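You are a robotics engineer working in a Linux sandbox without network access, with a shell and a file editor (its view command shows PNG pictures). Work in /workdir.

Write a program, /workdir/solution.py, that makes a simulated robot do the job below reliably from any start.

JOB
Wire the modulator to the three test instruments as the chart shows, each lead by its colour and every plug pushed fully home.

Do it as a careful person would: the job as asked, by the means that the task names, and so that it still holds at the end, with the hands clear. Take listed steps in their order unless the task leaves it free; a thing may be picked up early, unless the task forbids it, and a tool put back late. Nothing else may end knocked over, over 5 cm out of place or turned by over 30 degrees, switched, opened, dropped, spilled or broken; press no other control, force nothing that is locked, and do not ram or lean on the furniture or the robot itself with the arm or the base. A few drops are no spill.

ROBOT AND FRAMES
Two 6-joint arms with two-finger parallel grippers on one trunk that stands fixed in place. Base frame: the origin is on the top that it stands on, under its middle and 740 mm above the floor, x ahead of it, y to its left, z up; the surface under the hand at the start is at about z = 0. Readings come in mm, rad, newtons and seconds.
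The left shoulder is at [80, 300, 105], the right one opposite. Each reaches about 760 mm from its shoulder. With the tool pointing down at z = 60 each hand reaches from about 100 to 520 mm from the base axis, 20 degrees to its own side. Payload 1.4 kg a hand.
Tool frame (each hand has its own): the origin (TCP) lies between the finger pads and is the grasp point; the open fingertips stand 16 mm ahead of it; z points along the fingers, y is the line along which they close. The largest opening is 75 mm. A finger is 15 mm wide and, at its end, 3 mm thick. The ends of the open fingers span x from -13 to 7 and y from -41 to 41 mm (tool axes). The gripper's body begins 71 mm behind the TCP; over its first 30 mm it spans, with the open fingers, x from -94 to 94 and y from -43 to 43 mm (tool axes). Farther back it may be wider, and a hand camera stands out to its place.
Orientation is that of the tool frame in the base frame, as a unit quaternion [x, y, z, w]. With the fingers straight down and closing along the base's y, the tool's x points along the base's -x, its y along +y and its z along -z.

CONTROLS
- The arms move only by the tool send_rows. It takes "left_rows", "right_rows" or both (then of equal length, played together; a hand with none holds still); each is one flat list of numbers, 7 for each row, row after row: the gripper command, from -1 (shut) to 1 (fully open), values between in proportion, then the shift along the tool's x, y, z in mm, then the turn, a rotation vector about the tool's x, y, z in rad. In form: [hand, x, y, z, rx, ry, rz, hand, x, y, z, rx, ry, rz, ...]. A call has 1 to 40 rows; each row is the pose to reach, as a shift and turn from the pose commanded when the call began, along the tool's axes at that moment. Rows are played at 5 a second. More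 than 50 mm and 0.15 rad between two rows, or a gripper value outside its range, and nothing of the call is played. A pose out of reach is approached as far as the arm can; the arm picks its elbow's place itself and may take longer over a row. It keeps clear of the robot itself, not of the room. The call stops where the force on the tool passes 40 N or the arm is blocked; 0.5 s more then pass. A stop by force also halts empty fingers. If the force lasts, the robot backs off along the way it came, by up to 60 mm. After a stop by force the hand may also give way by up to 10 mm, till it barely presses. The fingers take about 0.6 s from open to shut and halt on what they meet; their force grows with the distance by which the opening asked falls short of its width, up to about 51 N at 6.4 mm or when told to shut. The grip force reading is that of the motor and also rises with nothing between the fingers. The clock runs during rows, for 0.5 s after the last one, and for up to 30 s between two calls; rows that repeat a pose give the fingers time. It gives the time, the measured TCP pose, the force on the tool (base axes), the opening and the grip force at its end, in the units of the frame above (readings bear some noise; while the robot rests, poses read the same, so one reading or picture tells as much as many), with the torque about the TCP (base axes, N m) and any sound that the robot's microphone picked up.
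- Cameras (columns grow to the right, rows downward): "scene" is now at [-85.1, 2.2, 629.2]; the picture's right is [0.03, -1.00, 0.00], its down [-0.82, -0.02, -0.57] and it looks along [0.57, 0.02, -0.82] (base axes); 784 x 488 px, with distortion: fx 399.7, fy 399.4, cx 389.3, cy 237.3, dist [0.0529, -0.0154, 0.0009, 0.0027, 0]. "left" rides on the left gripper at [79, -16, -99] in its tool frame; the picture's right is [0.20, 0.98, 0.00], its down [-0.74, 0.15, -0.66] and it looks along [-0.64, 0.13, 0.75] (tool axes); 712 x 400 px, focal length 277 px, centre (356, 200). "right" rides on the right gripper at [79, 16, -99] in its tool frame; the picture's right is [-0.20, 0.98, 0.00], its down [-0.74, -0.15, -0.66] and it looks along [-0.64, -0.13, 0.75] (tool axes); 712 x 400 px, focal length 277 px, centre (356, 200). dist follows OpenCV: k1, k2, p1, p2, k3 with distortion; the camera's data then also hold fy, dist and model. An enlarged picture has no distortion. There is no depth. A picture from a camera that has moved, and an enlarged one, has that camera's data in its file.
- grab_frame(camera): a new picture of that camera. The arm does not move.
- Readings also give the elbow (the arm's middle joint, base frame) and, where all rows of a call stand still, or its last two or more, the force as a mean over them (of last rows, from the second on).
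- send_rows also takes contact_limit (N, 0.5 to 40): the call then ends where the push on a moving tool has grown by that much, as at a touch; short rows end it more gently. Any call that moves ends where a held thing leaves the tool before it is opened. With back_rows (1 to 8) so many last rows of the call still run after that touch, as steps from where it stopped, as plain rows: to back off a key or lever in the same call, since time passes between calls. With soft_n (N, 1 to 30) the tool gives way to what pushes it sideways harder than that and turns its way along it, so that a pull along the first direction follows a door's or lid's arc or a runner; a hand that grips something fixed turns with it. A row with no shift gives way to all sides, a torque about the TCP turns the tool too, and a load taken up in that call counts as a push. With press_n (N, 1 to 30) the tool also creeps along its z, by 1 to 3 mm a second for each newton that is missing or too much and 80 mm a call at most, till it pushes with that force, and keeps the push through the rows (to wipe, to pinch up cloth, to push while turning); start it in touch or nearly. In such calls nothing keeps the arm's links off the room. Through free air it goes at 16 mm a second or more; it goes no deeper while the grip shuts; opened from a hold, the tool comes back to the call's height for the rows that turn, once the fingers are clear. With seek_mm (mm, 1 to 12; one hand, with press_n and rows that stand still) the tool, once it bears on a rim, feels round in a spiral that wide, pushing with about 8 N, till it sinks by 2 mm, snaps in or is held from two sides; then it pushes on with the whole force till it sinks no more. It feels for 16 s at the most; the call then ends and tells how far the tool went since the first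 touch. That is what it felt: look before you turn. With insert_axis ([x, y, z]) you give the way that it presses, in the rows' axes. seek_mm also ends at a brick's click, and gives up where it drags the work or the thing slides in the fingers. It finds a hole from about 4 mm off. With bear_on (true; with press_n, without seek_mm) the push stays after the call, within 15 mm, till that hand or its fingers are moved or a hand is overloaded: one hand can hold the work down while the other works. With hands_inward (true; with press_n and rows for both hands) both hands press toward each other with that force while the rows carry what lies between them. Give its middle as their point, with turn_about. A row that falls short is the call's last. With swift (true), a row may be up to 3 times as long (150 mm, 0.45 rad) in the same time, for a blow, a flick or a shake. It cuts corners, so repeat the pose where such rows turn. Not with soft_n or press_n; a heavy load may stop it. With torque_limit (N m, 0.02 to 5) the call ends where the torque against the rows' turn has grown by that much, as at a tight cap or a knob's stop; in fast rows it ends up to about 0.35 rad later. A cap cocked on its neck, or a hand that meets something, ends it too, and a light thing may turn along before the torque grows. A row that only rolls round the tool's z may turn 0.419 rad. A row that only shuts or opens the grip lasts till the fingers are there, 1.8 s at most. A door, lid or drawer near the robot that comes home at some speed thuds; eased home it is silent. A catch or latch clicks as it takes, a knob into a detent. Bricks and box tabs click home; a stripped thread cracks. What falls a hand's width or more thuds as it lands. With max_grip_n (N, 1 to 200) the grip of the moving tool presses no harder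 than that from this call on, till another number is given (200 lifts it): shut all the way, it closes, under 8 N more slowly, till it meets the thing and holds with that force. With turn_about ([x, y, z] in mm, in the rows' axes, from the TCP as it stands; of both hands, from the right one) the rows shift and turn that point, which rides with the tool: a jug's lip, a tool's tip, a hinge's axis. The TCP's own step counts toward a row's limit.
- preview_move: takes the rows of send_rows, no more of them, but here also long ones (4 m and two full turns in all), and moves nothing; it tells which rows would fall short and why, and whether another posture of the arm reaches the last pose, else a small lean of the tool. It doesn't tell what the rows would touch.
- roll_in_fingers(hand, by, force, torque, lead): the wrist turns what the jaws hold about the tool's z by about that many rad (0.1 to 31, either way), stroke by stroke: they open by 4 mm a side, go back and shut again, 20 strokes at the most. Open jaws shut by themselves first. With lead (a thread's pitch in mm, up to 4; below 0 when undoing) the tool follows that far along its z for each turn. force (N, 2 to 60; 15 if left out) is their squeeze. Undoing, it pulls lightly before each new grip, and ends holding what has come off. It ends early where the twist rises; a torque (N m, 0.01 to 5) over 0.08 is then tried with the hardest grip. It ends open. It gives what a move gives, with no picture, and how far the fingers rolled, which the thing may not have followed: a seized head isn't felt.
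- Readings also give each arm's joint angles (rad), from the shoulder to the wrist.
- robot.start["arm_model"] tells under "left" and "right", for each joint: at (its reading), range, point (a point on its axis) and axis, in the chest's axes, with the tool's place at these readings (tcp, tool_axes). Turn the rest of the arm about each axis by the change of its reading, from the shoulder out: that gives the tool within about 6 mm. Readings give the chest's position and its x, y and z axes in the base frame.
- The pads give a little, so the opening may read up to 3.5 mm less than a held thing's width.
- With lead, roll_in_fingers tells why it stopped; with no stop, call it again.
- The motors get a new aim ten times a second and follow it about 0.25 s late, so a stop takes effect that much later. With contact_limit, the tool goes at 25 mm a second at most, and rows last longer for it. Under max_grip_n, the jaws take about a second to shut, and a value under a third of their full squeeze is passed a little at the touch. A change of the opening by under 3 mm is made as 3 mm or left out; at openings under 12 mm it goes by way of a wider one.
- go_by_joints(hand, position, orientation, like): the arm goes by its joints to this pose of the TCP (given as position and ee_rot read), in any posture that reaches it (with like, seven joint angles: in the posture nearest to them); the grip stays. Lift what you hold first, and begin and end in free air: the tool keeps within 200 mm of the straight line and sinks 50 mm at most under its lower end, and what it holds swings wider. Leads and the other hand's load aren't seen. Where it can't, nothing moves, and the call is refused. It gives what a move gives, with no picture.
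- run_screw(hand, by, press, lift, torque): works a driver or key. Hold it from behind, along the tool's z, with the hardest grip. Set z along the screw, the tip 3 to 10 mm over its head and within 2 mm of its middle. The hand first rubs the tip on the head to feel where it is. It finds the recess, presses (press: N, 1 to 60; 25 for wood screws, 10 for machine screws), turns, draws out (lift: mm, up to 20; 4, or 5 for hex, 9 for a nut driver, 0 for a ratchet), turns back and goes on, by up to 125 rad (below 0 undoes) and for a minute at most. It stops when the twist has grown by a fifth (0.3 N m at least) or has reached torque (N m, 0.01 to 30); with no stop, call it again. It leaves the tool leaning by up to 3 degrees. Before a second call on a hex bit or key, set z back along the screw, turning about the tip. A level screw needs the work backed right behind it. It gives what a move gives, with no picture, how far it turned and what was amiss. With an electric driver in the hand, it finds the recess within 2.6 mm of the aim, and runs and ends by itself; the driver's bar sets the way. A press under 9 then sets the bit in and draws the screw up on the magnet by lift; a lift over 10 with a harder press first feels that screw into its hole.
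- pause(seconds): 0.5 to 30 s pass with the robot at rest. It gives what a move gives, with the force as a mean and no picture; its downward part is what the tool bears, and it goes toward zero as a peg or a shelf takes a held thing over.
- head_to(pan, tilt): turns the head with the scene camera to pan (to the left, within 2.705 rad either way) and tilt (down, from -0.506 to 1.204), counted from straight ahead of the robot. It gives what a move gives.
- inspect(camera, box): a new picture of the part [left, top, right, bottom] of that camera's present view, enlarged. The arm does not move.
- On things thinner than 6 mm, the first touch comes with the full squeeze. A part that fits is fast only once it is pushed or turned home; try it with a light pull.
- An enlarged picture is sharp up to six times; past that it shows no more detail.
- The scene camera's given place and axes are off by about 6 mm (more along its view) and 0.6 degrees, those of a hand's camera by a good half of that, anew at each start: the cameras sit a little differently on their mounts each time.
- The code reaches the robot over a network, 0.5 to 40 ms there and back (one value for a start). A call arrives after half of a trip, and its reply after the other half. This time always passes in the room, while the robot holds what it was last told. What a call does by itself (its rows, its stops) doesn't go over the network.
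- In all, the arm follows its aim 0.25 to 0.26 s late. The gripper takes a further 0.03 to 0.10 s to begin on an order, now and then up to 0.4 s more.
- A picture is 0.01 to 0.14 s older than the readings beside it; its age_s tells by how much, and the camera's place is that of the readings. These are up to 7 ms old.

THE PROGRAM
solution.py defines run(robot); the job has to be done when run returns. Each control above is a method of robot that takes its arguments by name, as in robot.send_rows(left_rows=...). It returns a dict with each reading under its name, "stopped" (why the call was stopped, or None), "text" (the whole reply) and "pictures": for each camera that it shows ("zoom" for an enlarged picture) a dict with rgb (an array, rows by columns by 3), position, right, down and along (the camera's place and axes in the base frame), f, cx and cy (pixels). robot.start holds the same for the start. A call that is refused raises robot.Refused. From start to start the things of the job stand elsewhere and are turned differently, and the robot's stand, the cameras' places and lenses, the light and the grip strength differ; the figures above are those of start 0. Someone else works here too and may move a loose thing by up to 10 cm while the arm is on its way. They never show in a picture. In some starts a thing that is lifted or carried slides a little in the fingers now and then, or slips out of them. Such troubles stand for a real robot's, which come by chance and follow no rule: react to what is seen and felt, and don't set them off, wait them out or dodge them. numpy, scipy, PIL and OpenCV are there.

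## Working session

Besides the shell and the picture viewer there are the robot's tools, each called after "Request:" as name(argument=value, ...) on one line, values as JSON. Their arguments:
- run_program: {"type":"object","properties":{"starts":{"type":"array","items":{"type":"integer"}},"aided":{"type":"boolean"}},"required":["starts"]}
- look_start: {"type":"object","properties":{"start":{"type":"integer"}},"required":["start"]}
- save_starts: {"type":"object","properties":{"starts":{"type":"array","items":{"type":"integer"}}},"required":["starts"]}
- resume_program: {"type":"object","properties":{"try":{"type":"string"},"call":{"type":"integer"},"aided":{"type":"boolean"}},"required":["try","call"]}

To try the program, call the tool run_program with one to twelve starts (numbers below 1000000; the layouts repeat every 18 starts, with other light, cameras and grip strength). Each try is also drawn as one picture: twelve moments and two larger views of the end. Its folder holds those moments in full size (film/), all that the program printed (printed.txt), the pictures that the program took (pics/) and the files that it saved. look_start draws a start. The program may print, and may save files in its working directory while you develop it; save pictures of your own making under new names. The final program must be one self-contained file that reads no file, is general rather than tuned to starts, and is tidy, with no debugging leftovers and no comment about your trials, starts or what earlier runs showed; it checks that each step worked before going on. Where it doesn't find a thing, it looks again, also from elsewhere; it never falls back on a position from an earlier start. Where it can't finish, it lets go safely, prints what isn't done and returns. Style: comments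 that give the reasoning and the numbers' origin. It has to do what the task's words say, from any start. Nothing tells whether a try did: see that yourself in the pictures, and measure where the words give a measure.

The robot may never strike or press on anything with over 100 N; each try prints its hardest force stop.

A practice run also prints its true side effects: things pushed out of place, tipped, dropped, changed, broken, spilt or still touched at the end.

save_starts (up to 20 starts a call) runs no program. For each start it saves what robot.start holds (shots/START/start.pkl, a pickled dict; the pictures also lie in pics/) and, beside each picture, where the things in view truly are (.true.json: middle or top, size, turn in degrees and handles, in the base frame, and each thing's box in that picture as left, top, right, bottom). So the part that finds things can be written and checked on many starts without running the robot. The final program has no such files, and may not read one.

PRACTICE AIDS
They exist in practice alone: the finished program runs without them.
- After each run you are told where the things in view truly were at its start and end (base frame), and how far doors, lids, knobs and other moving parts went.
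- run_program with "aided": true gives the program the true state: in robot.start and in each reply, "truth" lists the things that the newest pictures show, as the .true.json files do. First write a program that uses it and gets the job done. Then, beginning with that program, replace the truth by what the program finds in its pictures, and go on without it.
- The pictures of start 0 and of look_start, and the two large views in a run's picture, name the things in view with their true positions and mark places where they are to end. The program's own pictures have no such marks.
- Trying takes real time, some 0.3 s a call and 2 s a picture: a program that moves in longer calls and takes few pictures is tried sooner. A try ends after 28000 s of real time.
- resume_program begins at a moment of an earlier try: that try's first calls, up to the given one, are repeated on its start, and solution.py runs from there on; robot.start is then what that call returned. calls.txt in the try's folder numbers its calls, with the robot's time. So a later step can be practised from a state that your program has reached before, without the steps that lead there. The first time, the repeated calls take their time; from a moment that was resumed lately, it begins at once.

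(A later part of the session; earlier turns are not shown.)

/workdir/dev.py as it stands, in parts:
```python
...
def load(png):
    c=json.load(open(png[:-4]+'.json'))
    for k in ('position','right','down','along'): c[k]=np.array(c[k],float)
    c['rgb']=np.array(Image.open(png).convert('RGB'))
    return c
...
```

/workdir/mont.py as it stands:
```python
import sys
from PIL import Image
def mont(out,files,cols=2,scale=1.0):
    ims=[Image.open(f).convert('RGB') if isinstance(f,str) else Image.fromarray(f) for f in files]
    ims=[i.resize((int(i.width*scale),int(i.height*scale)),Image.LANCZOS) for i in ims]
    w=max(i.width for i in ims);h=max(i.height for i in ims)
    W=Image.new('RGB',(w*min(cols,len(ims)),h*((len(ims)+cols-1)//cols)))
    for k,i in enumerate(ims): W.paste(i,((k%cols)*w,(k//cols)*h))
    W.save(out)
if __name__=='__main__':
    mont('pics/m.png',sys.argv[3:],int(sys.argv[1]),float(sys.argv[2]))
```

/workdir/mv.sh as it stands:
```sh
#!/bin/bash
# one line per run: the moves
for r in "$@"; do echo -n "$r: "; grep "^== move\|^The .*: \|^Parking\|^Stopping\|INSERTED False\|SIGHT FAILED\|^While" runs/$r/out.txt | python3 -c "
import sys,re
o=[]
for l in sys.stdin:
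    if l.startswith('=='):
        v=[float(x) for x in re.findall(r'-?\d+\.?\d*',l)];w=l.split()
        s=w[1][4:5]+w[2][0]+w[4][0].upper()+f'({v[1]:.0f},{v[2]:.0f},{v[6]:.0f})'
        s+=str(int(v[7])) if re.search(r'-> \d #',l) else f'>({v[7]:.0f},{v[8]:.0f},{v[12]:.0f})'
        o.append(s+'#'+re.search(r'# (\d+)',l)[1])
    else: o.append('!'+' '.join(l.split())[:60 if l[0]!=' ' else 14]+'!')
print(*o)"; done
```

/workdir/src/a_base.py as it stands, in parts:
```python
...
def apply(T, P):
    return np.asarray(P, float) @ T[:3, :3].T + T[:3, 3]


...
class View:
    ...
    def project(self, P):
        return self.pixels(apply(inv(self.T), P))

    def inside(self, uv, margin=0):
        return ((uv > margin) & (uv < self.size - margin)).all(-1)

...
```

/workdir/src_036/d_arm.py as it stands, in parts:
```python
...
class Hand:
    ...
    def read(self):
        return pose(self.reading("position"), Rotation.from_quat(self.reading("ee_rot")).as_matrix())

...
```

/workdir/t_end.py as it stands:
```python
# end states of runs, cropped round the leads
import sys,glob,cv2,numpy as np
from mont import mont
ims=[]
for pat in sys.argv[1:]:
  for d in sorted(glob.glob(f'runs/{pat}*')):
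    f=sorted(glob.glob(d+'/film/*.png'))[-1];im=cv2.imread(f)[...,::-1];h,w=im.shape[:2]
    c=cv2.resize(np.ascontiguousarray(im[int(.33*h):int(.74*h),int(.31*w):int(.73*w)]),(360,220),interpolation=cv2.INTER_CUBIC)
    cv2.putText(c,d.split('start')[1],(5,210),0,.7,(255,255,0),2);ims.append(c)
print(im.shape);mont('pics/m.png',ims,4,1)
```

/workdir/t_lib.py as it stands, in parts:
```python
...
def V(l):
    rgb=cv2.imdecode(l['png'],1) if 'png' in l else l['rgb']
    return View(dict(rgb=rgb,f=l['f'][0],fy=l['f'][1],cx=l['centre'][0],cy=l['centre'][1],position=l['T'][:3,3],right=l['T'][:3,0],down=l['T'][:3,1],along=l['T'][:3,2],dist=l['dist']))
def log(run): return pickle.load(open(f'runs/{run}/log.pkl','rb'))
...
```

View /workdir/pics/m.png

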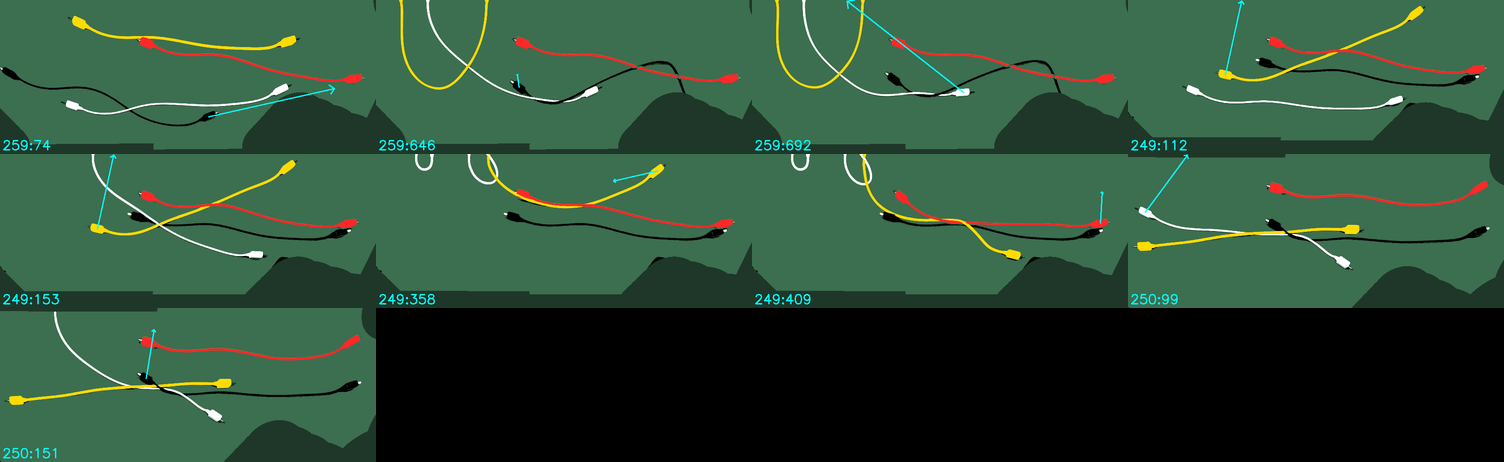

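Request:
run_program(starts=[277,267,268,270,272,274,265,266,271,273,276,278])

```text
start 277: the program ran to its end; ended at 632 s after 646 calls; force stops 0; side effects: none; picture: runs/039_start277/film.png
truly, at the start (base frame, mm): yellow lead middle [303.0, -104.0, 3.0]; yellow plug middle [343.0, 128.0, 7.0], turned -25.0 degrees; yellow plug middle [301.0, -339.0, 7.0], turned -165.0 degrees; white lead middle [160.0, -91.0, 4.0]; white plug middle [160.0, 143.0, 7.0], turned -18.0 degrees; white plug middle [195.0, -322.0, 7.0], turned -154.0 degrees; red lead middle [315.0, 74.0, 3.0]; red plug middle [360.0, 302.0, 7.0], turned -26.0 degrees; red plug middle [307.0, -159.0, 7.0], turned -166.0 degrees; black lead middle [168.0, 59.0, 3.0]; black plug middle [231.0, 280.0, 7.0], turned -29.0 degrees; black plug middle [136.0, -161.0, 7.0], turned -158.0 degrees; reject tray middle [345.0, 415.0, 14.0], turned -90.0 degrees; red thumb nut middle [278.0, 542.0, 110.0], turned -90.0 degrees; spacer sleeve middle [278.0, 542.0, 85.0], turned -90.0 degrees; charger middle [310.0, 600.0, 56.0], turned -90.0 degrees
truly, at the end (base frame, mm): yellow lead middle [276.0, 170.0, 26.0]; yellow plug middle [388.0, 53.0, 40.0], turned -90.0 degrees; yellow plug middle [388.0, 232.0, 40.0], turned -90.0 degrees; white lead middle [267.0, 128.0, 16.0]; white plug middle [388.0, 176.0, 40.0], turned -90.0 degrees; white plug middle [388.0, 95.0, 40.0], turned -90.0 degrees; red lead middle [267.0, -76.0, 18.0]; red plug middle [386.0, 11.0, 40.0], turned -90.0 degrees; red plug middle [386.0, -153.0, 40.0], turned -90.0 degrees; black lead middle [270.0, -134.0, 20.0]; black plug middle [386.0, -31.0, 40.0], turned -90.0 degrees; black plug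 middle [386.0, -234.0, 40.0], turned -90.0 degrees; red thumb nut middle [278.0, 542.0, 110.0], turned -90.0 degrees; spacer sleeve middle [278.0, 542.0, 85.0], turned -90.0 degrees; new capacitor middle [230.0, 450.0, 29.0], turned -90.0 degrees; slotted guard middle [278.0, 600.0, 95.0], turned -90.0 degrees
8 0

start 267: the program ran to its end; ended at 632 s after 748 calls; force stops 0; side effects: none; picture: runs/039_start267/film.png
truly, at the start (base frame, mm): yellow lead middle [262.0, -135.0, 4.0]; yellow plug middle [218.0, 87.0, 7.0], turned -20.0 degrees; yellow plug middle [362.0, -349.0, 7.0], turned -144.0 degrees; white lead middle [152.0, -68.0, 3.0]; white plug middle [182.0, 165.0, 7.0], turned -23.0 degrees; white plug middle [159.0, -303.0, 7.0], turned -163.0 degrees; red lead middle [289.0, -24.0, 4.0]; red plug middle [318.0, 203.0, 7.0], turned -24.0 degrees; red plug middle [290.0, -252.0, 7.0], turned -155.0 degrees; black lead middle [238.0, 19.0, 3.0]; black plug middle [271.0, 247.0, 7.0], turned -11.0 degrees; black plug middle [236.0, -206.0, 7.0], turned -157.0 degrees; reject tray middle [345.0, 415.0, 14.0], turned -90.0 degrees; red thumb nut middle [278.0, 542.0, 110.0], turned -90.0 degrees; spacer sleeve middle [278.0, 542.0, 85.0], turned -90.0 degrees; wiring chart middle [602.0, -47.0, 133.0], turned -90.0 degrees
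truly, at the end (base frame, mm): yellow lead middle [273.0, 164.0, 24.0]; yellow plug middle [388.0, 53.0, 40.0], turned -90.0 degrees; yellow plug middle [388.0, 232.0, 40.0], turned -90.0 degrees; white lead middle [273.0, 132.0, 18.0]; white plug middle [388.0, 95.0, 40.0], turned -90.0 degrees; white plug middle [388.0, 176.0, 40.0], turned -90.0 degrees; red lead middle [267.0, -75.0, 18.0]; red plug middle [386.0, 11.0, 40.0], turned -90.0 degrees; red plug middle [386.0, -153.0, 40.0], turned -90.0 degrees; black lead middle [270.0, -134.0, 20.0]; black plug middle [386.0, -31.0, 40.0], turned -90.0 degrees; black plug middle [386.0, -234.0, 40.0], turned -90.0 degrees; red thumb nut middle [278.0, 542.0, 110.0], turned -90.0 degrees; spacer sleeve middle [278.0, 542.0, 85.0], turned -90.0 degrees; new capacitor middle [230.0, 450.0, 29.0], turned -90.0 degrees; slotted guard middle [278.0, 600.0, 95.0], turned -90.0 degrees
8 1

start 268: the program ran to its end; ended at 773 s after 783 calls; force stops 1, the hardest at 42 N; side effects: none; picture: runs/039_start268/film.png
truly, at the start (base frame, mm): yellow lead middle [271.0, 6.0, 4.0]; yellow plug middle [238.0, 236.0, 8.0], turned -100.0 degrees; yellow plug middle [265.0, -220.0, 8.0], turned -111.0 degrees; white lead middle [235.0, 1.0, 4.0]; white plug middle [310.0, 223.0, 7.0], turned -32.0 degrees; white plug middle [189.0, -229.0, 7.0], turned -176.0 degrees; red lead middle [330.0, -138.0, 3.0]; red plug middle [388.0, 87.0, 7.0], turned -30.0 degrees; red plug middle [308.0, -370.0, 7.0], turned -171.0 degrees; black lead middle [236.0, -77.0, 3.0]; black plug middle [249.0, 145.0, 7.0], turned -35.0 degrees; black plug middle [261.0, -306.0, 7.0], turned -159.0 degrees;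 reject tray middle [395.0, 365.0, 14.0], turned -90.0 degrees; new capacitor middle [280.0, 400.0, 29.0], turned -90.0 degrees; capacitor holder middle [280.0, 400.0, 6.0], turned -90.0 degrees; spacer sleeve middle [328.0, 492.0, 85.0], turned -90.0 degrees
truly, at the end (base frame, mm): yellow lead middle [393.0, 107.0, 27.0]; yellow plug middle [438.0, 3.0, 40.0], turned -80.0 degrees; yellow plug middle [438.0, 182.0, 40.0], turned 90.0 degrees; white lead middle [337.0, 119.0, 16.0]; white plug middle [438.0, 126.0, 40.0], turned -90.0 degrees; white plug middle [438.0, 45.0, 40.0], turned -90.0 degrees; red lead middle [356.0, -122.0, 34.0]; red plug middle [436.0, -203.0, 40.0], turned -90.0 degrees; red plug middle [436.0, -39.0, 40.0], turned -89.0 degrees; black lead middle [322.0, -185.0, 21.0]; black plug middle [436.0, -81.0, 40.0], turned 90.0 degrees; black plug middle [436.0, -284.0, 40.0], turned 89.0 degrees; red thumb nut middle [328.0, 492.0, 110.0], turned -90.0 degrees; spacer sleeve middle [328.0, 492.0, 85.0], turned -90.0 degrees; slotted guard middle [328.0, 550.0, 95.0], turned -90.0 degrees; new capacitor middle [280.0, 400.0, 29.0], turned -90.0 degrees
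8 2

start 270: the program ran to its end; ended at 677 s after 721 calls; force stops 0; side effects: none; picture: runs/039_start270/film.png
truly, at the start (base frame, mm): yellow lead middle [322.0, -64.0, 3.0]; yellow plug middle [400.0, 158.0, 7.0], turned -34.0 degrees; yellow plug middle [280.0, -293.0, 7.0], turned -172.0 degrees; white lead middle [178.0, 93.0, 3.0]; white plug middle [249.0, 317.0, 7.0], turned -33.0 degrees; white plug middle [145.0, -140.0, 7.0], turned -173.0 degrees; red lead middle [326.0, 89.0, 3.0]; red plug middle [360.0, 318.0, 7.0], turned -22.0 degrees; red plug middle [361.0, -131.0, 7.0], turned -143.0 degrees; black lead middle [290.0, -24.0, 4.0]; black plug middle [280.0, 208.0, 7.0], turned -14.0 degrees; black plug middle [332.0, -255.0, 7.0], turned -159.0 degrees; reject tray middle [395.0, 465.0, 14.0], turned -90.0 degrees; capacitor holder middle [280.0, 500.0, 6.0], turned -90.0 degrees; red thumb nut middle [328.0, 592.0, 110.0], turned -90.0 degrees; spacer sleeve middle [328.0, 592.0, 85.0], turned -90.0 degrees
truly, at the end (base frame, mm): yellow lead middle [321.0, 203.0, 17.0]; yellow plug middle [438.0, 282.0, 40.0], turned -90.0 degrees; yellow plug middle [438.0, 103.0, 40.0], turned -91.0 degrees; white lead middle [316.0, 212.0, 19.0]; white plug middle [438.0, 226.0, 40.0], turned -90.0 degrees; white plug middle [438.0, 145.0, 40.0], turned -90.0 degrees; red lead middle [320.0, -2.0, 25.0]; red plug middle [436.0, -103.0, 40.0], turned -90.0 degrees; red plug middle [436.0, 61.0, 40.0], turned -91.0 degrees; black lead middle [321.0, -84.0, 17.0]; black plug middle [436.0, 19.0, 40.0], turned -90.0 degrees; black plug middle [436.0, -184.0, 40.0], turned -90.0 degrees; red thumb nut middle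 [328.0, 592.0, 110.0], turned -90.0 degrees; new capacitor middle [280.0, 500.0, 29.0], turned -90.0 degrees; spacer sleeve middle [328.0, 592.0, 85.0], turned -90.0 degrees; capacitor holder middle [280.0, 500.0, 6.0], turned -90.0 degrees
8 0

start 272: the program ran to its end; ended at 677 s after 645 calls; force stops 0; side effects: none; picture: runs/039_start272/film.png
truly, at the start (base frame, mm): yellow lead middle [255.0, -18.0, 4.0]; yellow plug middle [275.0, 216.0, 7.0], turned -17.0 degrees; yellow plug middle [276.0, -251.0, 7.0], turned -160.0 degrees; white lead middle [141.0, -33.0, 3.0]; white plug middle [173.0, 200.0, 7.0], turned -23.0 degrees; white plug middle [148.0, -268.0, 7.0], turned -163.0 degrees; red lead middle [309.0, -96.0, 3.0]; red plug middle [305.0, 137.0, 7.0], turned -14.0 degrees; red plug middle [350.0, -325.0, 7.0], turned -155.0 degrees; black lead middle [253.0, 13.0, 3.0]; black plug middle [220.0, 239.0, 7.0], turned -15.0 degrees; black plug middle [334.0, -206.0, 7.0], turned -148.0 degrees; reject tray middle [345.0, 415.0, 14.0], turned -90.0 degrees; red thumb nut middle [278.0, 542.0, 110.0], turned -90.0 degrees; spacer sleeve middle [278.0, 542.0, 85.0], turned -90.0 degrees; slotted guard middle [278.0, 600.0, 95.0], turned -90.0 degrees
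truly, at the end (base frame, mm): yellow lead middle [268.0, 135.0, 22.0]; yellow plug middle [388.0, 53.0, 40.0], turned -90.0 degrees; yellow plug middle [388.0, 232.0, 40.0], turned -90.0 degrees; white lead middle [264.0, 141.0, 18.0]; white plug middle [388.0, 176.0, 40.0], turned -90.0 degrees; white plug middle [388.0, 95.0, 40.0], turned -90.0 degrees; red lead middle [268.0, -77.0, 14.0]; red plug middle [386.0, 11.0, 40.0], turned -90.0 degrees; red plug middle [386.0, -153.0, 39.0], turned -90.0 degrees; black lead middle [293.0, -94.0, 21.0]; black plug middle [386.0, -31.0, 40.0], turned -90.0 degrees; black plug middle [386.0, -234.0, 40.0], turned -90.0 degrees; red thumb nut middle [278.0, 542.0, 110.0], turned -90.0 degrees; spacer sleeve middle [278.0, 542.0, 85.0], turned -90.0 degrees; new capacitor middle [230.0, 450.0, 29.0], turned -90.0 degrees; slotted guard middle [278.0, 600.0, 95.0], turned -90.0 degrees
8 0

start 274: the program ran to its end; ended at 556 s after 532 calls; force stops 0; side effects: none; picture: runs/039_start274/film.png
truly, at the start (base frame, mm): yellow lead middle [341.0, 17.0, 3.0]; yellow plug middle [362.0, 251.0, 7.0], turned -21.0 degrees; yellow plug middle [355.0, -217.0, 7.0], turned -161.0 degrees; white lead middle [131.0, 73.0, 3.0]; white plug middle [182.0, 303.0, 7.0], turned -28.0 degrees; white plug middle [118.0, -161.0, 7.0], turned -168.0 degrees; red lead middle [336.0, -119.0, 5.0]; red plug middle [383.0, 109.0, 8.0], turned -107.0 degrees; red plug middle [346.0, -351.0, 7.0], turned -127.0 degrees; black lead middle [238.0, 11.0, 3.0]; black plug middle [286.0, 238.0, 7.0], turned -27.0 degrees; black plug middle [225.0, -222.0, 7.0], turned -168.0 degrees; reject tray middle [345.0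, 415.0, 14.0], turned -90.0 degrees; red thumb nut middle [278.0, 542.0, 110.0], turned -90.0 degrees; spacer sleeve middle [278.0, 542.0, 85.0], turned -90.0 degrees; slotted guard middle [278.0, 600.0, 95.0], turned -90.0 degrees
truly, at the end (base frame, mm): yellow lead middle [268.0, 135.0, 18.0]; yellow plug middle [388.0, 232.0, 40.0], turned -90.0 degrees; yellow plug middle [388.0, 53.0, 40.0], turned -91.0 degrees; white lead middle [263.0, 140.0, 20.0]; white plug middle [388.0, 176.0, 40.0], turned -90.0 degrees; white plug middle [388.0, 95.0, 40.0], turned -90.0 degrees; red lead middle [270.0, -82.0, 19.0]; red plug middle [386.0, 11.0, 40.0], turned -130.0 degrees; red plug middle [386.0, -153.0, 40.0], turned -18.0 degrees; black lead middle [270.0, -133.0, 20.0]; black plug middle [386.0, -31.0, 40.0], turned -90.0 degrees; black plug middle [386.0, -234.0, 40.0], turned -90.0 degrees; red thumb nut middle [278.0, 542.0, 110.0], turned -90.0 degrees; spacer sleeve middle [278.0, 542.0, 85.0], turned -90.0 degrees; new capacitor middle [230.0, 450.0, 29.0], turned -90.0 degrees; slotted guard middle [278.0, 600.0, 95.0], turned -90.0 degrees
8 0

start 265: the program ran to its end; ended at 601 s after 604 calls; force stops 0; side effects: none; picture: runs/039_start265/film.png
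truly, at the start (base frame, mm): yellow lead middle [364.0, 96.0, 3.0]; yellow plug middle [363.0, 331.0, 7.0], turned -15.0 degrees; yellow plug middle [403.0, -136.0, 7.0], turned -155.0 degrees; white lead middle [198.0, 28.0, 3.0]; white plug middle [223.0, 262.0, 7.0], turned -21.0 degrees; white plug middle [211.0, -207.0, 7.0], turned -162.0 degrees; red lead middle [338.0, 21.0, 3.0]; red plug middle [362.0, 252.0, 7.0], turned -22.0 degrees; red plug middle [351.0, -212.0, 7.0], turned -162.0 degrees; black lead middle [247.0, 124.0, 3.0]; black plug middle [278.0, 355.0, 7.0], turned -23.0 degrees; black plug middle [252.0, -108.0, 7.0], turned -163.0 degrees; reject tray middle [395.0, 465.0, 14.0], turned -90.0 degrees; capacitor holder middle [280.0, 500.0, 6.0], turned -90.0 degrees; red thumb nut middle [328.0, 592.0, 110.0], turned -90.0 degrees; spacer sleeve middle [328.0, 592.0, 85.0], turned -90.0 degrees
truly, at the end (base frame, mm): yellow lead middle [319.0, 182.0, 18.0]; yellow plug middle [438.0, 282.0, 40.0], turned -90.0 degrees; yellow plug middle [438.0, 103.0, 40.0], turned -91.0 degrees; white lead middle [313.0, 190.0, 19.0]; white plug middle [438.0, 226.0, 40.0], turned -90.0 degrees; white plug middle [438.0, 145.0, 40.0], turned -90.0 degrees; red lead middle [317.0, -21.0, 19.0]; red plug middle [436.0, 61.0, 40.0], turned -90.0 degrees; red plug middle [436.0, -103.0, 40.0], turned -90.0 degrees; black lead middle [321.0, -86.0, 18.0]; black plug middle [436.0, 19.0, 40.0], turned -91.0 degrees; black plug middle [436.0, -184.0, 40.0], turned -90.0 degrees; red thumb nut middle [328.0, 592.0, 110.0], turned -90.0 degrees; new capacitor middle [280.0, 500.0, 29.0], turned -90.0 degrees; spacer sleeve middle [328.0, 592.0, 85.0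], turned -90.0 degrees; reject tray middle [395.0, 465.0, 14.0], turned -90.0 degrees
8 0

start 266: the program ran to its end; ended at 636 s after 627 calls; force stops 0; side effects: none; picture: runs/039_start266/film.png
truly, at the start (base frame, mm): yellow lead middle [380.0, -104.0, 4.0]; yellow plug middle [432.0, 125.0, 7.0], turned -28.0 degrees; yellow plug middle [382.0, -337.0, 7.0], turned -164.0 degrees; white lead middle [345.0, 29.0, 3.0]; white plug middle [353.0, 264.0, 7.0], turned -17.0 degrees; white plug middle [376.0, -204.0, 7.0], turned -157.0 degrees; red lead middle [394.0, -41.0, 3.0]; red plug middle [407.0, 191.0, 7.0], turned -20.0 degrees; red plug middle [417.0, -273.0, 7.0], turned -159.0 degrees; black lead middle [216.0, 67.0, 3.0]; black plug middle [211.0, 300.0, 7.0], turned -14.0 degrees; black plug middle [257.0, -161.0, 7.0], turned -155.0 degrees; reject tray middle [395.0, 415.0, 14.0], turned -90.0 degrees; slotted guard middle [328.0, 600.0, 95.0], turned -90.0 degrees; regulator board middle [328.0, 600.0, 79.0], turned -90.0 degrees; charger middle [360.0, 600.0, 56.0], turned -90.0 degrees
truly, at the end (base frame, mm): yellow lead middle [330.0, 117.0, 17.0]; yellow plug middle [438.0, 53.0, 40.0], turned -90.0 degrees; yellow plug middle [438.0, 232.0, 40.0], turned -90.0 degrees; white lead middle [339.0, 86.0, 15.0]; white plug middle [438.0, 176.0, 40.0], turned -91.0 degrees; white plug middle [438.0, 95.0, 40.0], turned -90.0 degrees; red lead middle [388.0, -82.0, 18.0]; red plug middle [436.0, 11.0, 40.0], turned -90.0 degrees; red plug middle [436.0, -153.0, 40.0], turned -90.0 degrees; black lead middle [330.0, -110.0, 16.0]; black plug middle [436.0, -31.0, 40.0], turned -91.0 degrees; black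 plug middle [436.0, -234.0, 40.0], turned -90.0 degrees; spacer sleeve middle [328.0, 542.0, 85.0], turned -90.0 degrees; new capacitor middle [280.0, 450.0, 29.0], turned -90.0 degrees; slotted guard middle [328.0, 600.0, 95.0], turned -90.0 degrees; capacitor holder middle [280.0, 450.0, 6.0], turned -90.0 degrees
8 0

start 271: the program ran to its end; ended at 560 s after 586 calls; force stops 0; side effects: none; picture: runs/039_start271/film.png
truly, at the start (base frame, mm): yellow lead middle [305.0, 103.0, 3.0]; yellow plug middle [332.0, 337.0, 7.0], turned -22.0 degrees; yellow plug middle [317.0, -131.0, 7.0], turned -162.0 degrees; white lead middle [175.0, 120.0, 3.0]; white plug middle [197.0, 354.0, 7.0], turned -21.0 degrees; white plug middle [191.0, -114.0, 7.0], turned -161.0 degrees; red lead middle [345.0, 10.0, 3.0]; red plug middle [361.0, 243.0, 7.0], turned -19.0 degrees; red plug middle [366.0, -221.0, 7.0], turned -159.0 degrees; black lead middle [230.0, 41.0, 3.0]; black plug middle [232.0, 273.0, 7.0], turned -16.0 degrees; black plug middle [265.0, -189.0, 7.0], turned -156.0 degrees; reject tray middle [395.0, 465.0, 14.0], turned -90.0 degrees; capacitor holder middle [280.0, 500.0, 6.0], turned -90.0 degrees; red thumb nut middle [328.0, 592.0, 110.0], turned -90.0 degrees; spacer sleeve middle [328.0, 592.0, 85.0], turned -90.0 degrees
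truly, at the end (base frame, mm): yellow lead middle [318.0, 186.0, 18.0]; yellow plug middle [438.0, 282.0, 40.0], turned -90.0 degrees; yellow plug middle [438.0, 103.0, 40.0], turned -90.0 degrees; white lead middle [313.0, 186.0, 19.0]; white plug middle [438.0, 226.0, 40.0], turned -90.0 degrees; white plug middle [438.0, 145.0, 40.0], turned -90.0 degrees; red lead middle [319.0, -7.0, 24.0]; red plug middle [436.0, -103.0, 40.0], turned -90.0 degrees; red plug middle [436.0, 61.0, 40.0], turned -90.0 degrees; black lead middle [332.0, -105.0, 19.0]; black plug middle [436.0, 19.0, 40.0], turned -90.0 degrees; black plug middle [436.0, -184.0, 40.0], turned -90.0 degrees; red thumb nut middle [328.0, 592.0, 110.0], turned -90.0 degrees; new capacitor middle [280.0, 500.0, 29.0], turned -90.0 degrees; capacitor holder middle [280.0, 500.0, 6.0], turned -90.0 degrees; reject tray middle [395.0, 465.0, 14.0], turned -90.0 degrees
8 0

start 273: the program ran to its end; ended at 621 s after 632 calls; force stops 0; side effects: none; picture: runs/039_start273/film.png
truly, at the start (base frame, mm): yellow lead middle [386.0, -128.0, 3.0]; yellow plug middle [406.0, 106.0, 7.0], turned -20.0 degrees; yellow plug middle [404.0, -363.0, 7.0], turned -160.0 degrees; white lead middle [348.0, 10.0, 4.0]; white plug middle [325.0, 244.0, 7.0], turned -6.0 degrees; white plug middle [405.0, -219.0, 7.0], turned -152.0 degrees; red lead middle [364.0, -53.0, 4.0]; red plug middle [372.0, 178.0, 7.0], turned -11.0 degrees; red plug middle [394.0, -271.0, 9.0], turned -138.0 degrees; black lead middle [234.0, -63.0, 3.0]; black plug middle [244.0, 169.0, 7.0], turned -18.0 degrees; black plug middle [261.0, -294.0, 7.0], turned -158.0 degrees; reject tray middle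 [395.0, 365.0, 14.0], turned -90.0 degrees; new capacitor middle [280.0, 400.0, 29.0], turned -90.0 degrees; capacitor holder middle [280.0, 400.0, 6.0], turned -90.0 degrees; spacer sleeve middle [328.0, 492.0, 85.0], turned -90.0 degrees
truly, at the end (base frame, mm): yellow lead middle [340.0, 129.0, 21.0]; yellow plug middle [438.0, 3.0, 40.0], turned -90.0 degrees; yellow plug middle [438.0, 182.0, 40.0], turned -91.0 degrees; white lead middle [350.0, 132.0, 28.0]; white plug middle [438.0, 126.0, 40.0], turned -91.0 degrees; white plug middle [438.0, 45.0, 40.0], turned -90.0 degrees; red lead middle [323.0, -148.0, 20.0]; red plug middle [436.0, -39.0, 40.0], turned -90.0 degrees; red plug middle [436.0, -203.0, 40.0], turned -90.0 degrees; black lead middle [321.0, -183.0, 19.0]; black plug middle [436.0, -81.0, 40.0], turned -90.0 degrees; black plug middle [436.0, -284.0, 40.0], turned -90.0 degrees; red thumb nut middle [328.0, 492.0, 110.0], turned -90.0 degrees; spacer sleeve middle [328.0, 492.0, 85.0], turned -90.0 degrees; slotted guard middle [328.0, 550.0, 95.0], turned -90.0 degrees; new capacitor middle [280.0, 400.0, 29.0], turned -90.0 degrees
8 0

start 276: the program ran to its end; ended at 489 s after 493 calls; force stops 0; side effects: none; picture: runs/039_start276/film.png
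truly, at the start (base frame, mm): yellow lead middle [308.0, 100.0, 3.0]; yellow plug middle [316.0, 334.0, 7.0], turned -19.0 degrees; yellow plug middle [336.0, -135.0, 7.0], turned -164.0 degrees; white lead middle [147.0, 107.0, 3.0]; white plug middle [213.0, 333.0, 7.0], turned -31.0 degrees; white plug middle [119.0, -126.0, 7.0], turned -172.0 degrees; red lead middle [287.0, -2.0, 3.0]; red plug middle [281.0, 225.0, 7.0], turned -26.0 degrees; red plug middle [356.0, -225.0, 7.0], turned -152.0 degrees; black lead middle [225.0, -50.0, 3.0]; black plug middle [207.0, 182.0, 7.0], turned -11.0 degrees; black plug middle [279.0, -276.0, 7.0], turned -151.0 degrees; reject tray middle [345.0, 465.0, 14.0], turned -90.0 degrees; new capacitor middle [230.0, 500.0, 29.0], turned -90.0 degrees; capacitor holder middle [230.0, 500.0, 6.0], turned -90.0 degrees; red thumb nut middle [278.0, 592.0, 110.0], turned -90.0 degrees
truly, at the end (base frame, mm): yellow lead middle [268.0, 184.0, 18.0]; yellow plug middle [388.0, 282.0, 40.0], turned -90.0 degrees; yellow plug middle [388.0, 103.0, 40.0], turned -90.0 degrees; white lead middle [263.0, 189.0, 19.0]; white plug middle [388.0, 226.0, 40.0], turned -90.0 degrees; white plug middle [388.0, 145.0, 40.0], turned -90.0 degrees; red lead middle [274.0, -48.0, 20.0]; red plug middle [386.0, 61.0, 40.0], turned -90.0 degrees; red plug middle [386.0, -103.0, 40.0], turned -90.0 degrees; black lead middle [270.0, -85.0, 19.0]; black plug middle [386.0, 19.0, 40.0], turned -90.0 degrees; black plug middle [386.0, -184.0, 40.0], turned -90.0 degrees; red thumb nut middle [278.0, 592.0, 110.0], turned -90.0 degrees; spacer sleeve middle [278.0, 592.0, 85.0], turned -90.0 degrees; new capacitor middle [230.0, 500.0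, 29.0], turned -90.0 degrees; reject tray middle [345.0, 465.0, 14.0], turned -90.0 degrees
8 0

start 278: the program ran to its end; ended at 645 s after 669 calls; force stops 0; side effects: none; picture: runs/039_start278/film.png
truly, at the start (base frame, mm): yellow lead middle [247.0, -13.0, 4.0]; yellow plug middle [271.0, 210.0, 7.0], turned -37.0 degrees; yellow plug middle [272.0, -248.0, 7.0], turned -170.0 degrees; white lead middle [153.0, -8.0, 3.0]; white plug middle [182.0, 225.0, 7.0], turned -22.0 degrees; white plug middle [162.0, -243.0, 7.0], turned -163.0 degrees; red lead middle [282.0, 51.0, 4.0]; red plug middle [253.0, 280.0, 7.0], turned -12.0 degrees; red plug middle [344.0, -173.0, 7.0], turned -150.0 degrees; black lead middle [257.0, -16.0, 3.0]; black plug middle [324.0, 207.0, 7.0], turned -31.0 degrees; black plug middle [222.0, -246.0, 7.0], turned -173.0 degrees; reject tray middle [345.0, 415.0, 14.0], turned -90.0 degrees; red thumb nut middle [278.0, 542.0, 110.0], turned -90.0 degrees; slotted guard middle [278.0, 600.0, 95.0], turned -90.0 degrees; charger middle [310.0, 600.0, 56.0], turned -90.0 degrees
truly, at the end (base frame, mm): yellow lead middle [268.0, 136.0, 22.0]; yellow plug middle [388.0, 53.0, 40.0], turned -90.0 degrees; yellow plug middle [388.0, 232.0, 40.0], turned -90.0 degrees; white lead middle [264.0, 141.0, 18.0]; white plug middle [388.0, 176.0, 40.0], turned -90.0 degrees; white plug middle [388.0, 95.0, 40.0], turned -90.0 degrees; red lead middle [268.0, -72.0, 21.0]; red plug middle [386.0, 11.0, 40.0], turned 90.0 degrees; red plug middle [386.0, -153.0, 40.0], turned 90.0 degrees; black lead middle [280.0, -105.0, 22.0]; black plug middle [386.0, -234.0, 40.0], turned -90.0 degrees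; black plug middle [386.0, -31.0, 40.0], turned -90.0 degrees; red thumb nut middle [278.0, 542.0, 110.0], turned -90.0 degrees; spacer sleeve middle [278.0, 542.0, 85.0], turned -90.0 degrees; new capacitor middle [230.0, 450.0, 29.0], turned -90.0 degrees; slotted guard middle [278.0, 600.0, 95.0], turned -90.0 degrees
8 0
```

```bash
cd /workdir; cp -r src src_039; ./mv.sh $(cd runs; ls -d 039_*) | cut -c4- ; python3 t_end.py 039; grep -h "^seats" runs/039_*/out.txt | awk 'NF==9' | tail -30
```

```text
_start265: TrR(345,-214,-71)>(335,-440,-74)#63 TbR(245,-110,-71)>(275,-400,-68)#97 yL(356,329,75)0#117 rR(373,26,67)>(324,27,73)#171 wL(217,259,70)>(273,270,54)#207 wL(275,270,53)1#240 wL(213,-142,-90)2#284 yL(396,-132,-67)3#329 rR(324,26,72)4#371 bR(266,65,72)5#423 bR(272,-377,-78)8#465 rR(322,-342,-72)7#509 bR(429,-185,0)8#551 bL(428,18,0)5#578
_start266: TbR(263,-160,-60)>(328,-468,-62)#71 CrR(396,159,67)>(304,-48,66)#89 wL(355,263,75)1#112 TyR(388,-335,-74)>(348,-448,-83)#188 yR(406,19,74)3#229 wL(382,-211,-60)2#295 yR(361,-348,-82)>(246,-279,-89)#350 yL(249,-279,-58)0#369 !SIGHT FAILED [! !SIGHT FAILED [! !SIGHT FAILED [! !SIGHT FAILED [! !SIGHT FAILED [! !SIGHT FAILED [! !SIGHT FAILED [! !SIGHT FAILED [! !SIGHT FAILED [! !SIGHT FAILED [! !SIGHT FAILED [! bR(260,-4,83)5#431 CrR(409,-242,103)>(408,-427,90)#475 rR(372,-96,-7)4#496 rR(395,-372,-73)7#538 bR(308,-287,-54)8#586
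_start267: TrR(287,-259,-64)>(225,-499,-85)#62 TbR(233,-212,-65)>(205,-479,-78)#98 yR(216,79,77)3#114 wR(181,152,68)2#177 yR(351,-341,-54)>(284,-289,-72)#251 CwR(188,-127,-111)>(222,21,-103)#347 wL(198,-139,-63)1#392 rR(287,-36,58)>(199,-32,69)#455 yR(298,-299,-59)>(324,-239,-54)#487 yL(328,-239,-22)0#506 rR(203,-31,60)4#553 bR(230,-14,50)5#603 bR(204,-421,-81)8#650 !The black plug: the plug is not where it was seen! rR(217,-385,-82)7#663 bR(200,-378,-65)8#705
_start268: TrR(314,-375,-80)>(330,-539,-69)#55 TbR(265,-310,-65)>(270,-539,-71)#83 wL(315,224,68)1#111 bR(286,-72,58)>(391,-87,45)#172 bR(268,-516,-70)>(360,-531,-58)#201 yR(235,223,98)3#238 yR(300,-250,-84)>(388,-229,-72)#300 !The yellow plug: the fingers did not close on it alone! yL(298,-250,-92)0#316 !The yellow plug: the fingers did not close on it alone! wR(280,-266,-103)>(228,-229,-108)#346 CwL(295,50,-115)>(347,181,-111)#369 yL(297,-171,-104)0#387 TbR(332,-359,-74)>(290,-519,-84)#441 wL(284,-175,-120)2#461 rR(366,-67,58)7#517 bR(297,-366,-84)8#575 bR(325,93,113)>(247,46,126)#633 rR(357,-459,-135)>(168,-105,126)#668 rR(166,-104,96)4#690 bR(245,46,140)5#735
_start270: TrR(362,-120,-52)>(382,-425,-68)#50 TbR(330,-242,-69)>(262,-426,-87)#81 yL(400,174,57)0#97 wL(248,335,59)1#188 wL(154,-104,-105)2#256 CyL(343,137,-105)>(279,274,-66)#324 TrR(374,-357,-77)>(202,-426,-130)#355 rR(308,25,97)>(339,17,93)#392 yL(304,-58,-91)3#411 rR(340,15,86)7#461 bR(284,50,72)5#503 bR(258,-365,-78)8#543 rR(193,-409,-81)>(241,-241,-72)#606 rL(238,-242,-44)4#629 wL(435,159,0)2#669 bR(435,-170,0)8#695
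_start271: TrR(386,-226,-67)>(423,-438,-64)#58 TbR(280,-192,-62)>(323,-439,-64)#95 yL(346,342,69)0#130 wL(205,-114,-71)2#182 wL(214,398,54)1#240 yL(328,-118,-74)3#278 bR(264,30,80)5#323 rR(380,30,80)7#385 bR(315,-384,-71)8#432 CrR(419,-442,-57)>(362,-378,-49)#478 rR(382,-404,-38)>(201,-255,-90)#516 rL(199,-261,-64)4#539
_start272: TrR(349,-326,-64)>(346,-489,-70)#50 TbR(335,-205,-56)>(346,-449,-70)#72 yR(279,217,73)3#88 wL(176,202,67)>(256,223,35)#150 wL(258,224,38)1#167 wL(154,-191,-98)2#205 yR(281,-290,-41)>(189,-251,-73)#270 yL(188,-249,-64)0#289 !SIGHT FAILED [! bR(264,14,88)5#343 rR(299,-21,81)4#393 rR(318,-393,-67)7#437 CbL(216,-71,-124)>(293,-8,-133)#495 CbR(236,-106,-73)>(212,-67,-58)#521 CbL(314,-133,-14)>(231,-107,-12)#545 bR(307,-90,44)8#568 rR(386,-153,-1)7#619
_start273: TbR(264,-305,-64)>(247,-554,-75)#58 TrR(399,-284,-48)>(187,-554,-109)#77 yR(405,90,72)3#93 wR(404,-230,-44)2#152 yR(411,-399,-72)>(203,-269,-107)#202 wL(318,230,102)>(257,182,37)#254 wL(261,179,38)1#294 CyL(252,-44,-130)>(339,28,-128)#370 yL(216,-208,-117)0#388 rR(353,-111,60)4#432 bR(232,-72,83)5#495 bR(244,-472,-80)8#541 rR(218,-412,-88)7#586
_start274: TrR(347,-338,-80)>(267,-477,-94)#58 TbR(228,-209,-74)>(187,-476,-81)#92 yL(371,262,72)0#111 rR(353,-13,80)>(216,-9,97)#162 wL(191,316,62)>(318,257,35)#193 wL(320,259,36)1#224 wL(121,-148,-94)2#266 yL(346,-162,-67)3#307 rR(220,-13,100)4#350 bR(260,-9,67)5#398 rR(255,-364,-83)7#440 bR(197,-374,-76)8#484
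_start276: TrR(350,-223,-60)>(202,-416,-104)#46 TbR(273,-273,-60)>(262,-436,-72)#74 yL(314,337,72)0#98 wL(212,337,60)1#162 wL(116,-119,-97)2#216 yL(331,-123,-74)3#260 rR(280,44,52)4#311 bR(220,35,81)5#358 bR(258,-372,-66)8#404 rR(211,-313,-73)7#452
_start277: TrR(301,-154,-75)>(223,-485,-85)#62 yR(335,129,67)3#110 TbR(131,-157,-65)>(203,-445,-61)#175 wL(160,143,90)>(322,250,54)#212 wL(329,249,53)1#250 !INSERTED False! wL(206,-207,-82)2#334 yR(295,-343,-72)>(323,-250,-72)#396 yL(330,-248,-44)0#415 rR(292,-18,68)4#458 bR(176,22,78)5#512 rR(240,-380,-81)7#554 bR(205,-374,-66)8#599
_start278: TbR(219,-247,-78)>(188,-485,-79)#61 CrR(298,-113,116)>(349,-406,100)#79 yR(301,197,94)3#95 wL(181,231,68)>(312,249,54)#174 wL(313,254,55)1#204 wL(166,-198,-95)2#245 yR(253,-321,-106)>(190,-250,-108)#303 yL(190,-262,-75)0#322 bR(295,-36,43)8#368 rL(313,-1,111)>(251,-0,126)#434 rR(256,-0,123)4#463 CbR(248,-266,-157)>(270,-245,-146)#527 rR(334,-376,-85)>(269,-300,-54)#561 bR(197,-520,-58)5#583 rR(272,-302,-63)7#626
(400, 640, 3)
seats 0:-0.3 1:0.1 2:-0.0 3:-0.0 4:-0.5 5:-0.3 8:1.0 7:0.1
seats 0:-0.3 1:0.1 2:-0.0 3:-0.0 4:-0.5 5:1.3 8:1.0 7:0.1
seats 0:-0.3 1:-0.0 2:-0.0 3:-0.0 4:-0.5 5:0.2 8:0.3 7:0.1
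seats 1:0.5 3:0.7 2:0.6 0:0.1 5:0.4 4:0.1 7:-0.0 8:0.2
seats 3:-0.1 2:0.3 1:-0.0 0:-0.1 4:-0.0 5:-0.0 7:-0.2 8:-0.0
seats 1:0.1 3:-0.0 0:0.1 2:-0.0 7:0.3 8:0.5 4:0.1 5:-0.1
seats 0:0.3 1:0.2 2:1.0 3:-0.0 7:0.1 5:0.1 8:-0.0 4:-0.3
seats 0:0.3 1:0.3 2:0.4 3:-0.4 7:0.1 5:0.1 8:1.6 4:-0.0
seats 0:0.4 1:0.3 2:0.4 3:-0.3 7:0.1 5:0.1 8:1.5 4:-0.4
seats 0:0.2 2:-0.0 1:-0.0 3:0.1 5:0.7 7:0.2 8:0.3 4:-0.1
seats 3:0.1 1:-0.1 2:-0.1 0:-0.2 5:-0.0 4:0.1 7:1.1 8:-0.0
seats 3:0.1 1:-0.0 2:-0.1 0:-0.2 5:-0.0 4:0.1 7:0.6 8:-0.0
seats 3:0.1 2:0.1 1:0.1 0:-0.0 4:-0.5 5:0.3 8:0.5 7:-0.2
seats 0:-0.2 1:-0.0 2:-0.2 3:0.1 4:-0.3 5:-0.0 7:-0.5 8:0.1
seats 0:-0.0 1:0.1 2:-0.0 3:0.1 4:-0.2 5:-0.0 8:0.3 7:-0.4
seats 3:0.1 1:0.4 2:-0.0 0:-0.2 4:-0.0 5:-0.2 7:-0.2 8:0.3
seats 3:-0.1 1:-0.1 2:-0.3 0:-0.2 8:0.2 4:-0.3 5:-0.3 7:-0.2
```

View /workdir/pics/m.png

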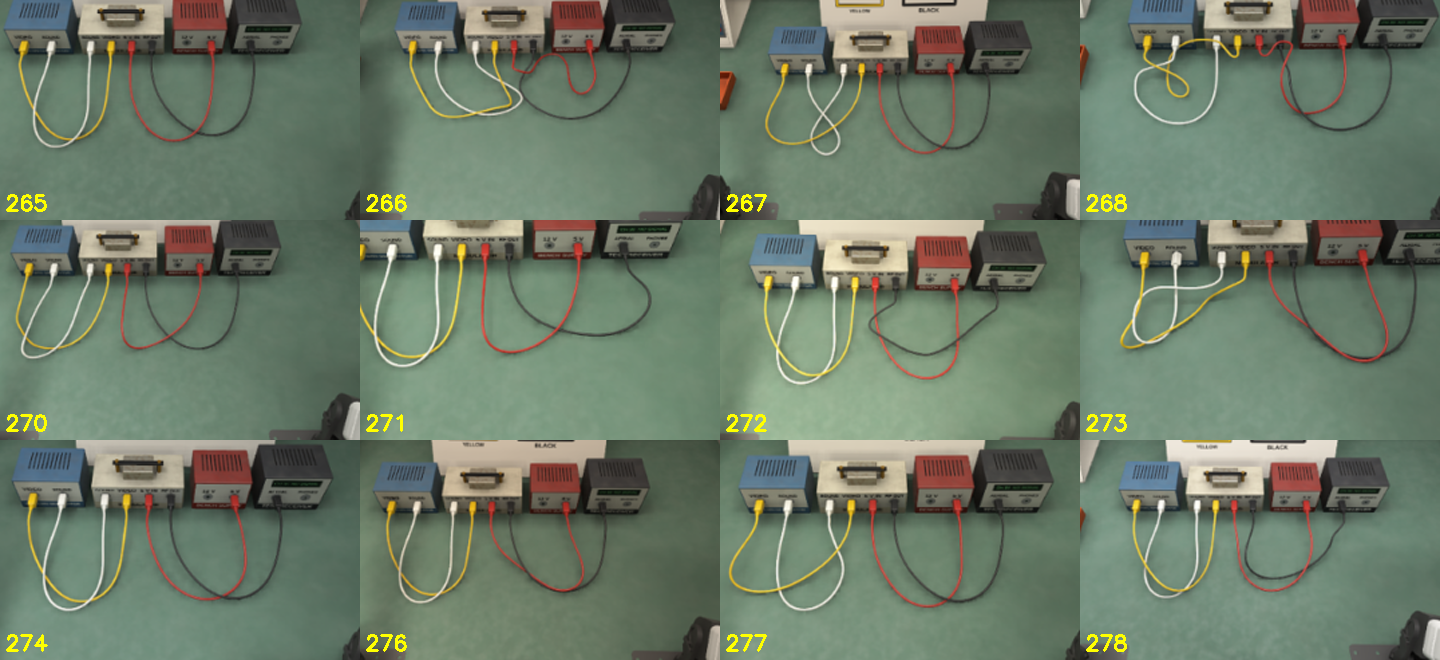

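```bash
cd /workdir && cat > t_g.py <<'E'
import pickle,sys,glob
from collections import Counter
for s in sys.argv[1:]:
    L=pickle.load(open(sorted(glob.glob(f'runs/*_start{s}/log.pkl'))[-1],'rb'))
    c=Counter(e['group'] for e in L if e['tag']=='tile')
    print(s,','.join(str(g) for g in sorted(c) if c[g]==2))
E
python3 t_g.py 266 268; cat t_lib.py | head -30
```

```text
266 42,86,102,149,204,271,333,368,424,473,495,537,585
268 42,70,98,150,188,217,280,315,331,363,386,428,460,516,559,618,654,689,734
exec(''.join(open(f).read() for f in sorted(__import__('glob').glob('src/[a-g]_*.py')))+open('src/x_devtools.py').read())
from mont import mont
def V(l):
    rgb=cv2.imdecode(l['png'],1) if 'png' in l else l['rgb']
    return View(dict(rgb=rgb,f=l['f'][0],fy=l['f'][1],cx=l['centre'][0],cy=l['centre'][1],position=l['T'][:3,3],right=l['T'][:3,0],down=l['T'][:3,1],along=l['T'][:3,2],dist=l['dist']))
def log(run): return pickle.load(open(f'runs/{run}/log.pkl','rb'))
def draw(v,C,outline=None,gamma=.75):
    im=(255*(v.rgb/255)**gamma).astype(np.uint8);P=(outline or plug_outline(C))[0]
    for u in v.pixels(apply(C,P))-.5: cv2.circle(im,tuple((u.clip(-999,2000)*16).astype(int)),12,(0,255,255),-1,cv2.LINE_AA,4)
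    return im
def pic(l):
    v=V(l)
    if l['tag']=='find': return draw(v,l['C'])[::-1,::-1]
    if l['tag']=='held': return draw(v,l['C'],held_outline(l['C'],l['mount']))[::-1,::-1]
    return v.rgb.astype(np.uint8)
```

```bash
cd /workdir && python3 t_tv.py 266:102,204,333,368,424,473 268:150,188,280 && cp pics/m.png pics/m1.png && python3 - <<'E'
exec(open('t_lib.py').read())
L=log('039_start268');T=[l for l in L if l['tag']=='tile' and l['group']==150]
row=T[0]['row'];ims=[]
for l in T:
    v=V(l);u=v.project(apply(row,(-185,-15,5))).astype(int)
    if v.inside(u,60): ims.append(cv2.resize(v.rgb.astype(np.uint8)[max(0,u[1]-50):u[1]+50,max(0,u[0]-110):u[0]+110],None,fx=3,fy=3,interpolation=cv2.INTER_CUBIC))
print(len(ims));mont('pics/m2.png',ims,2,1)
E
```

```text
1
```

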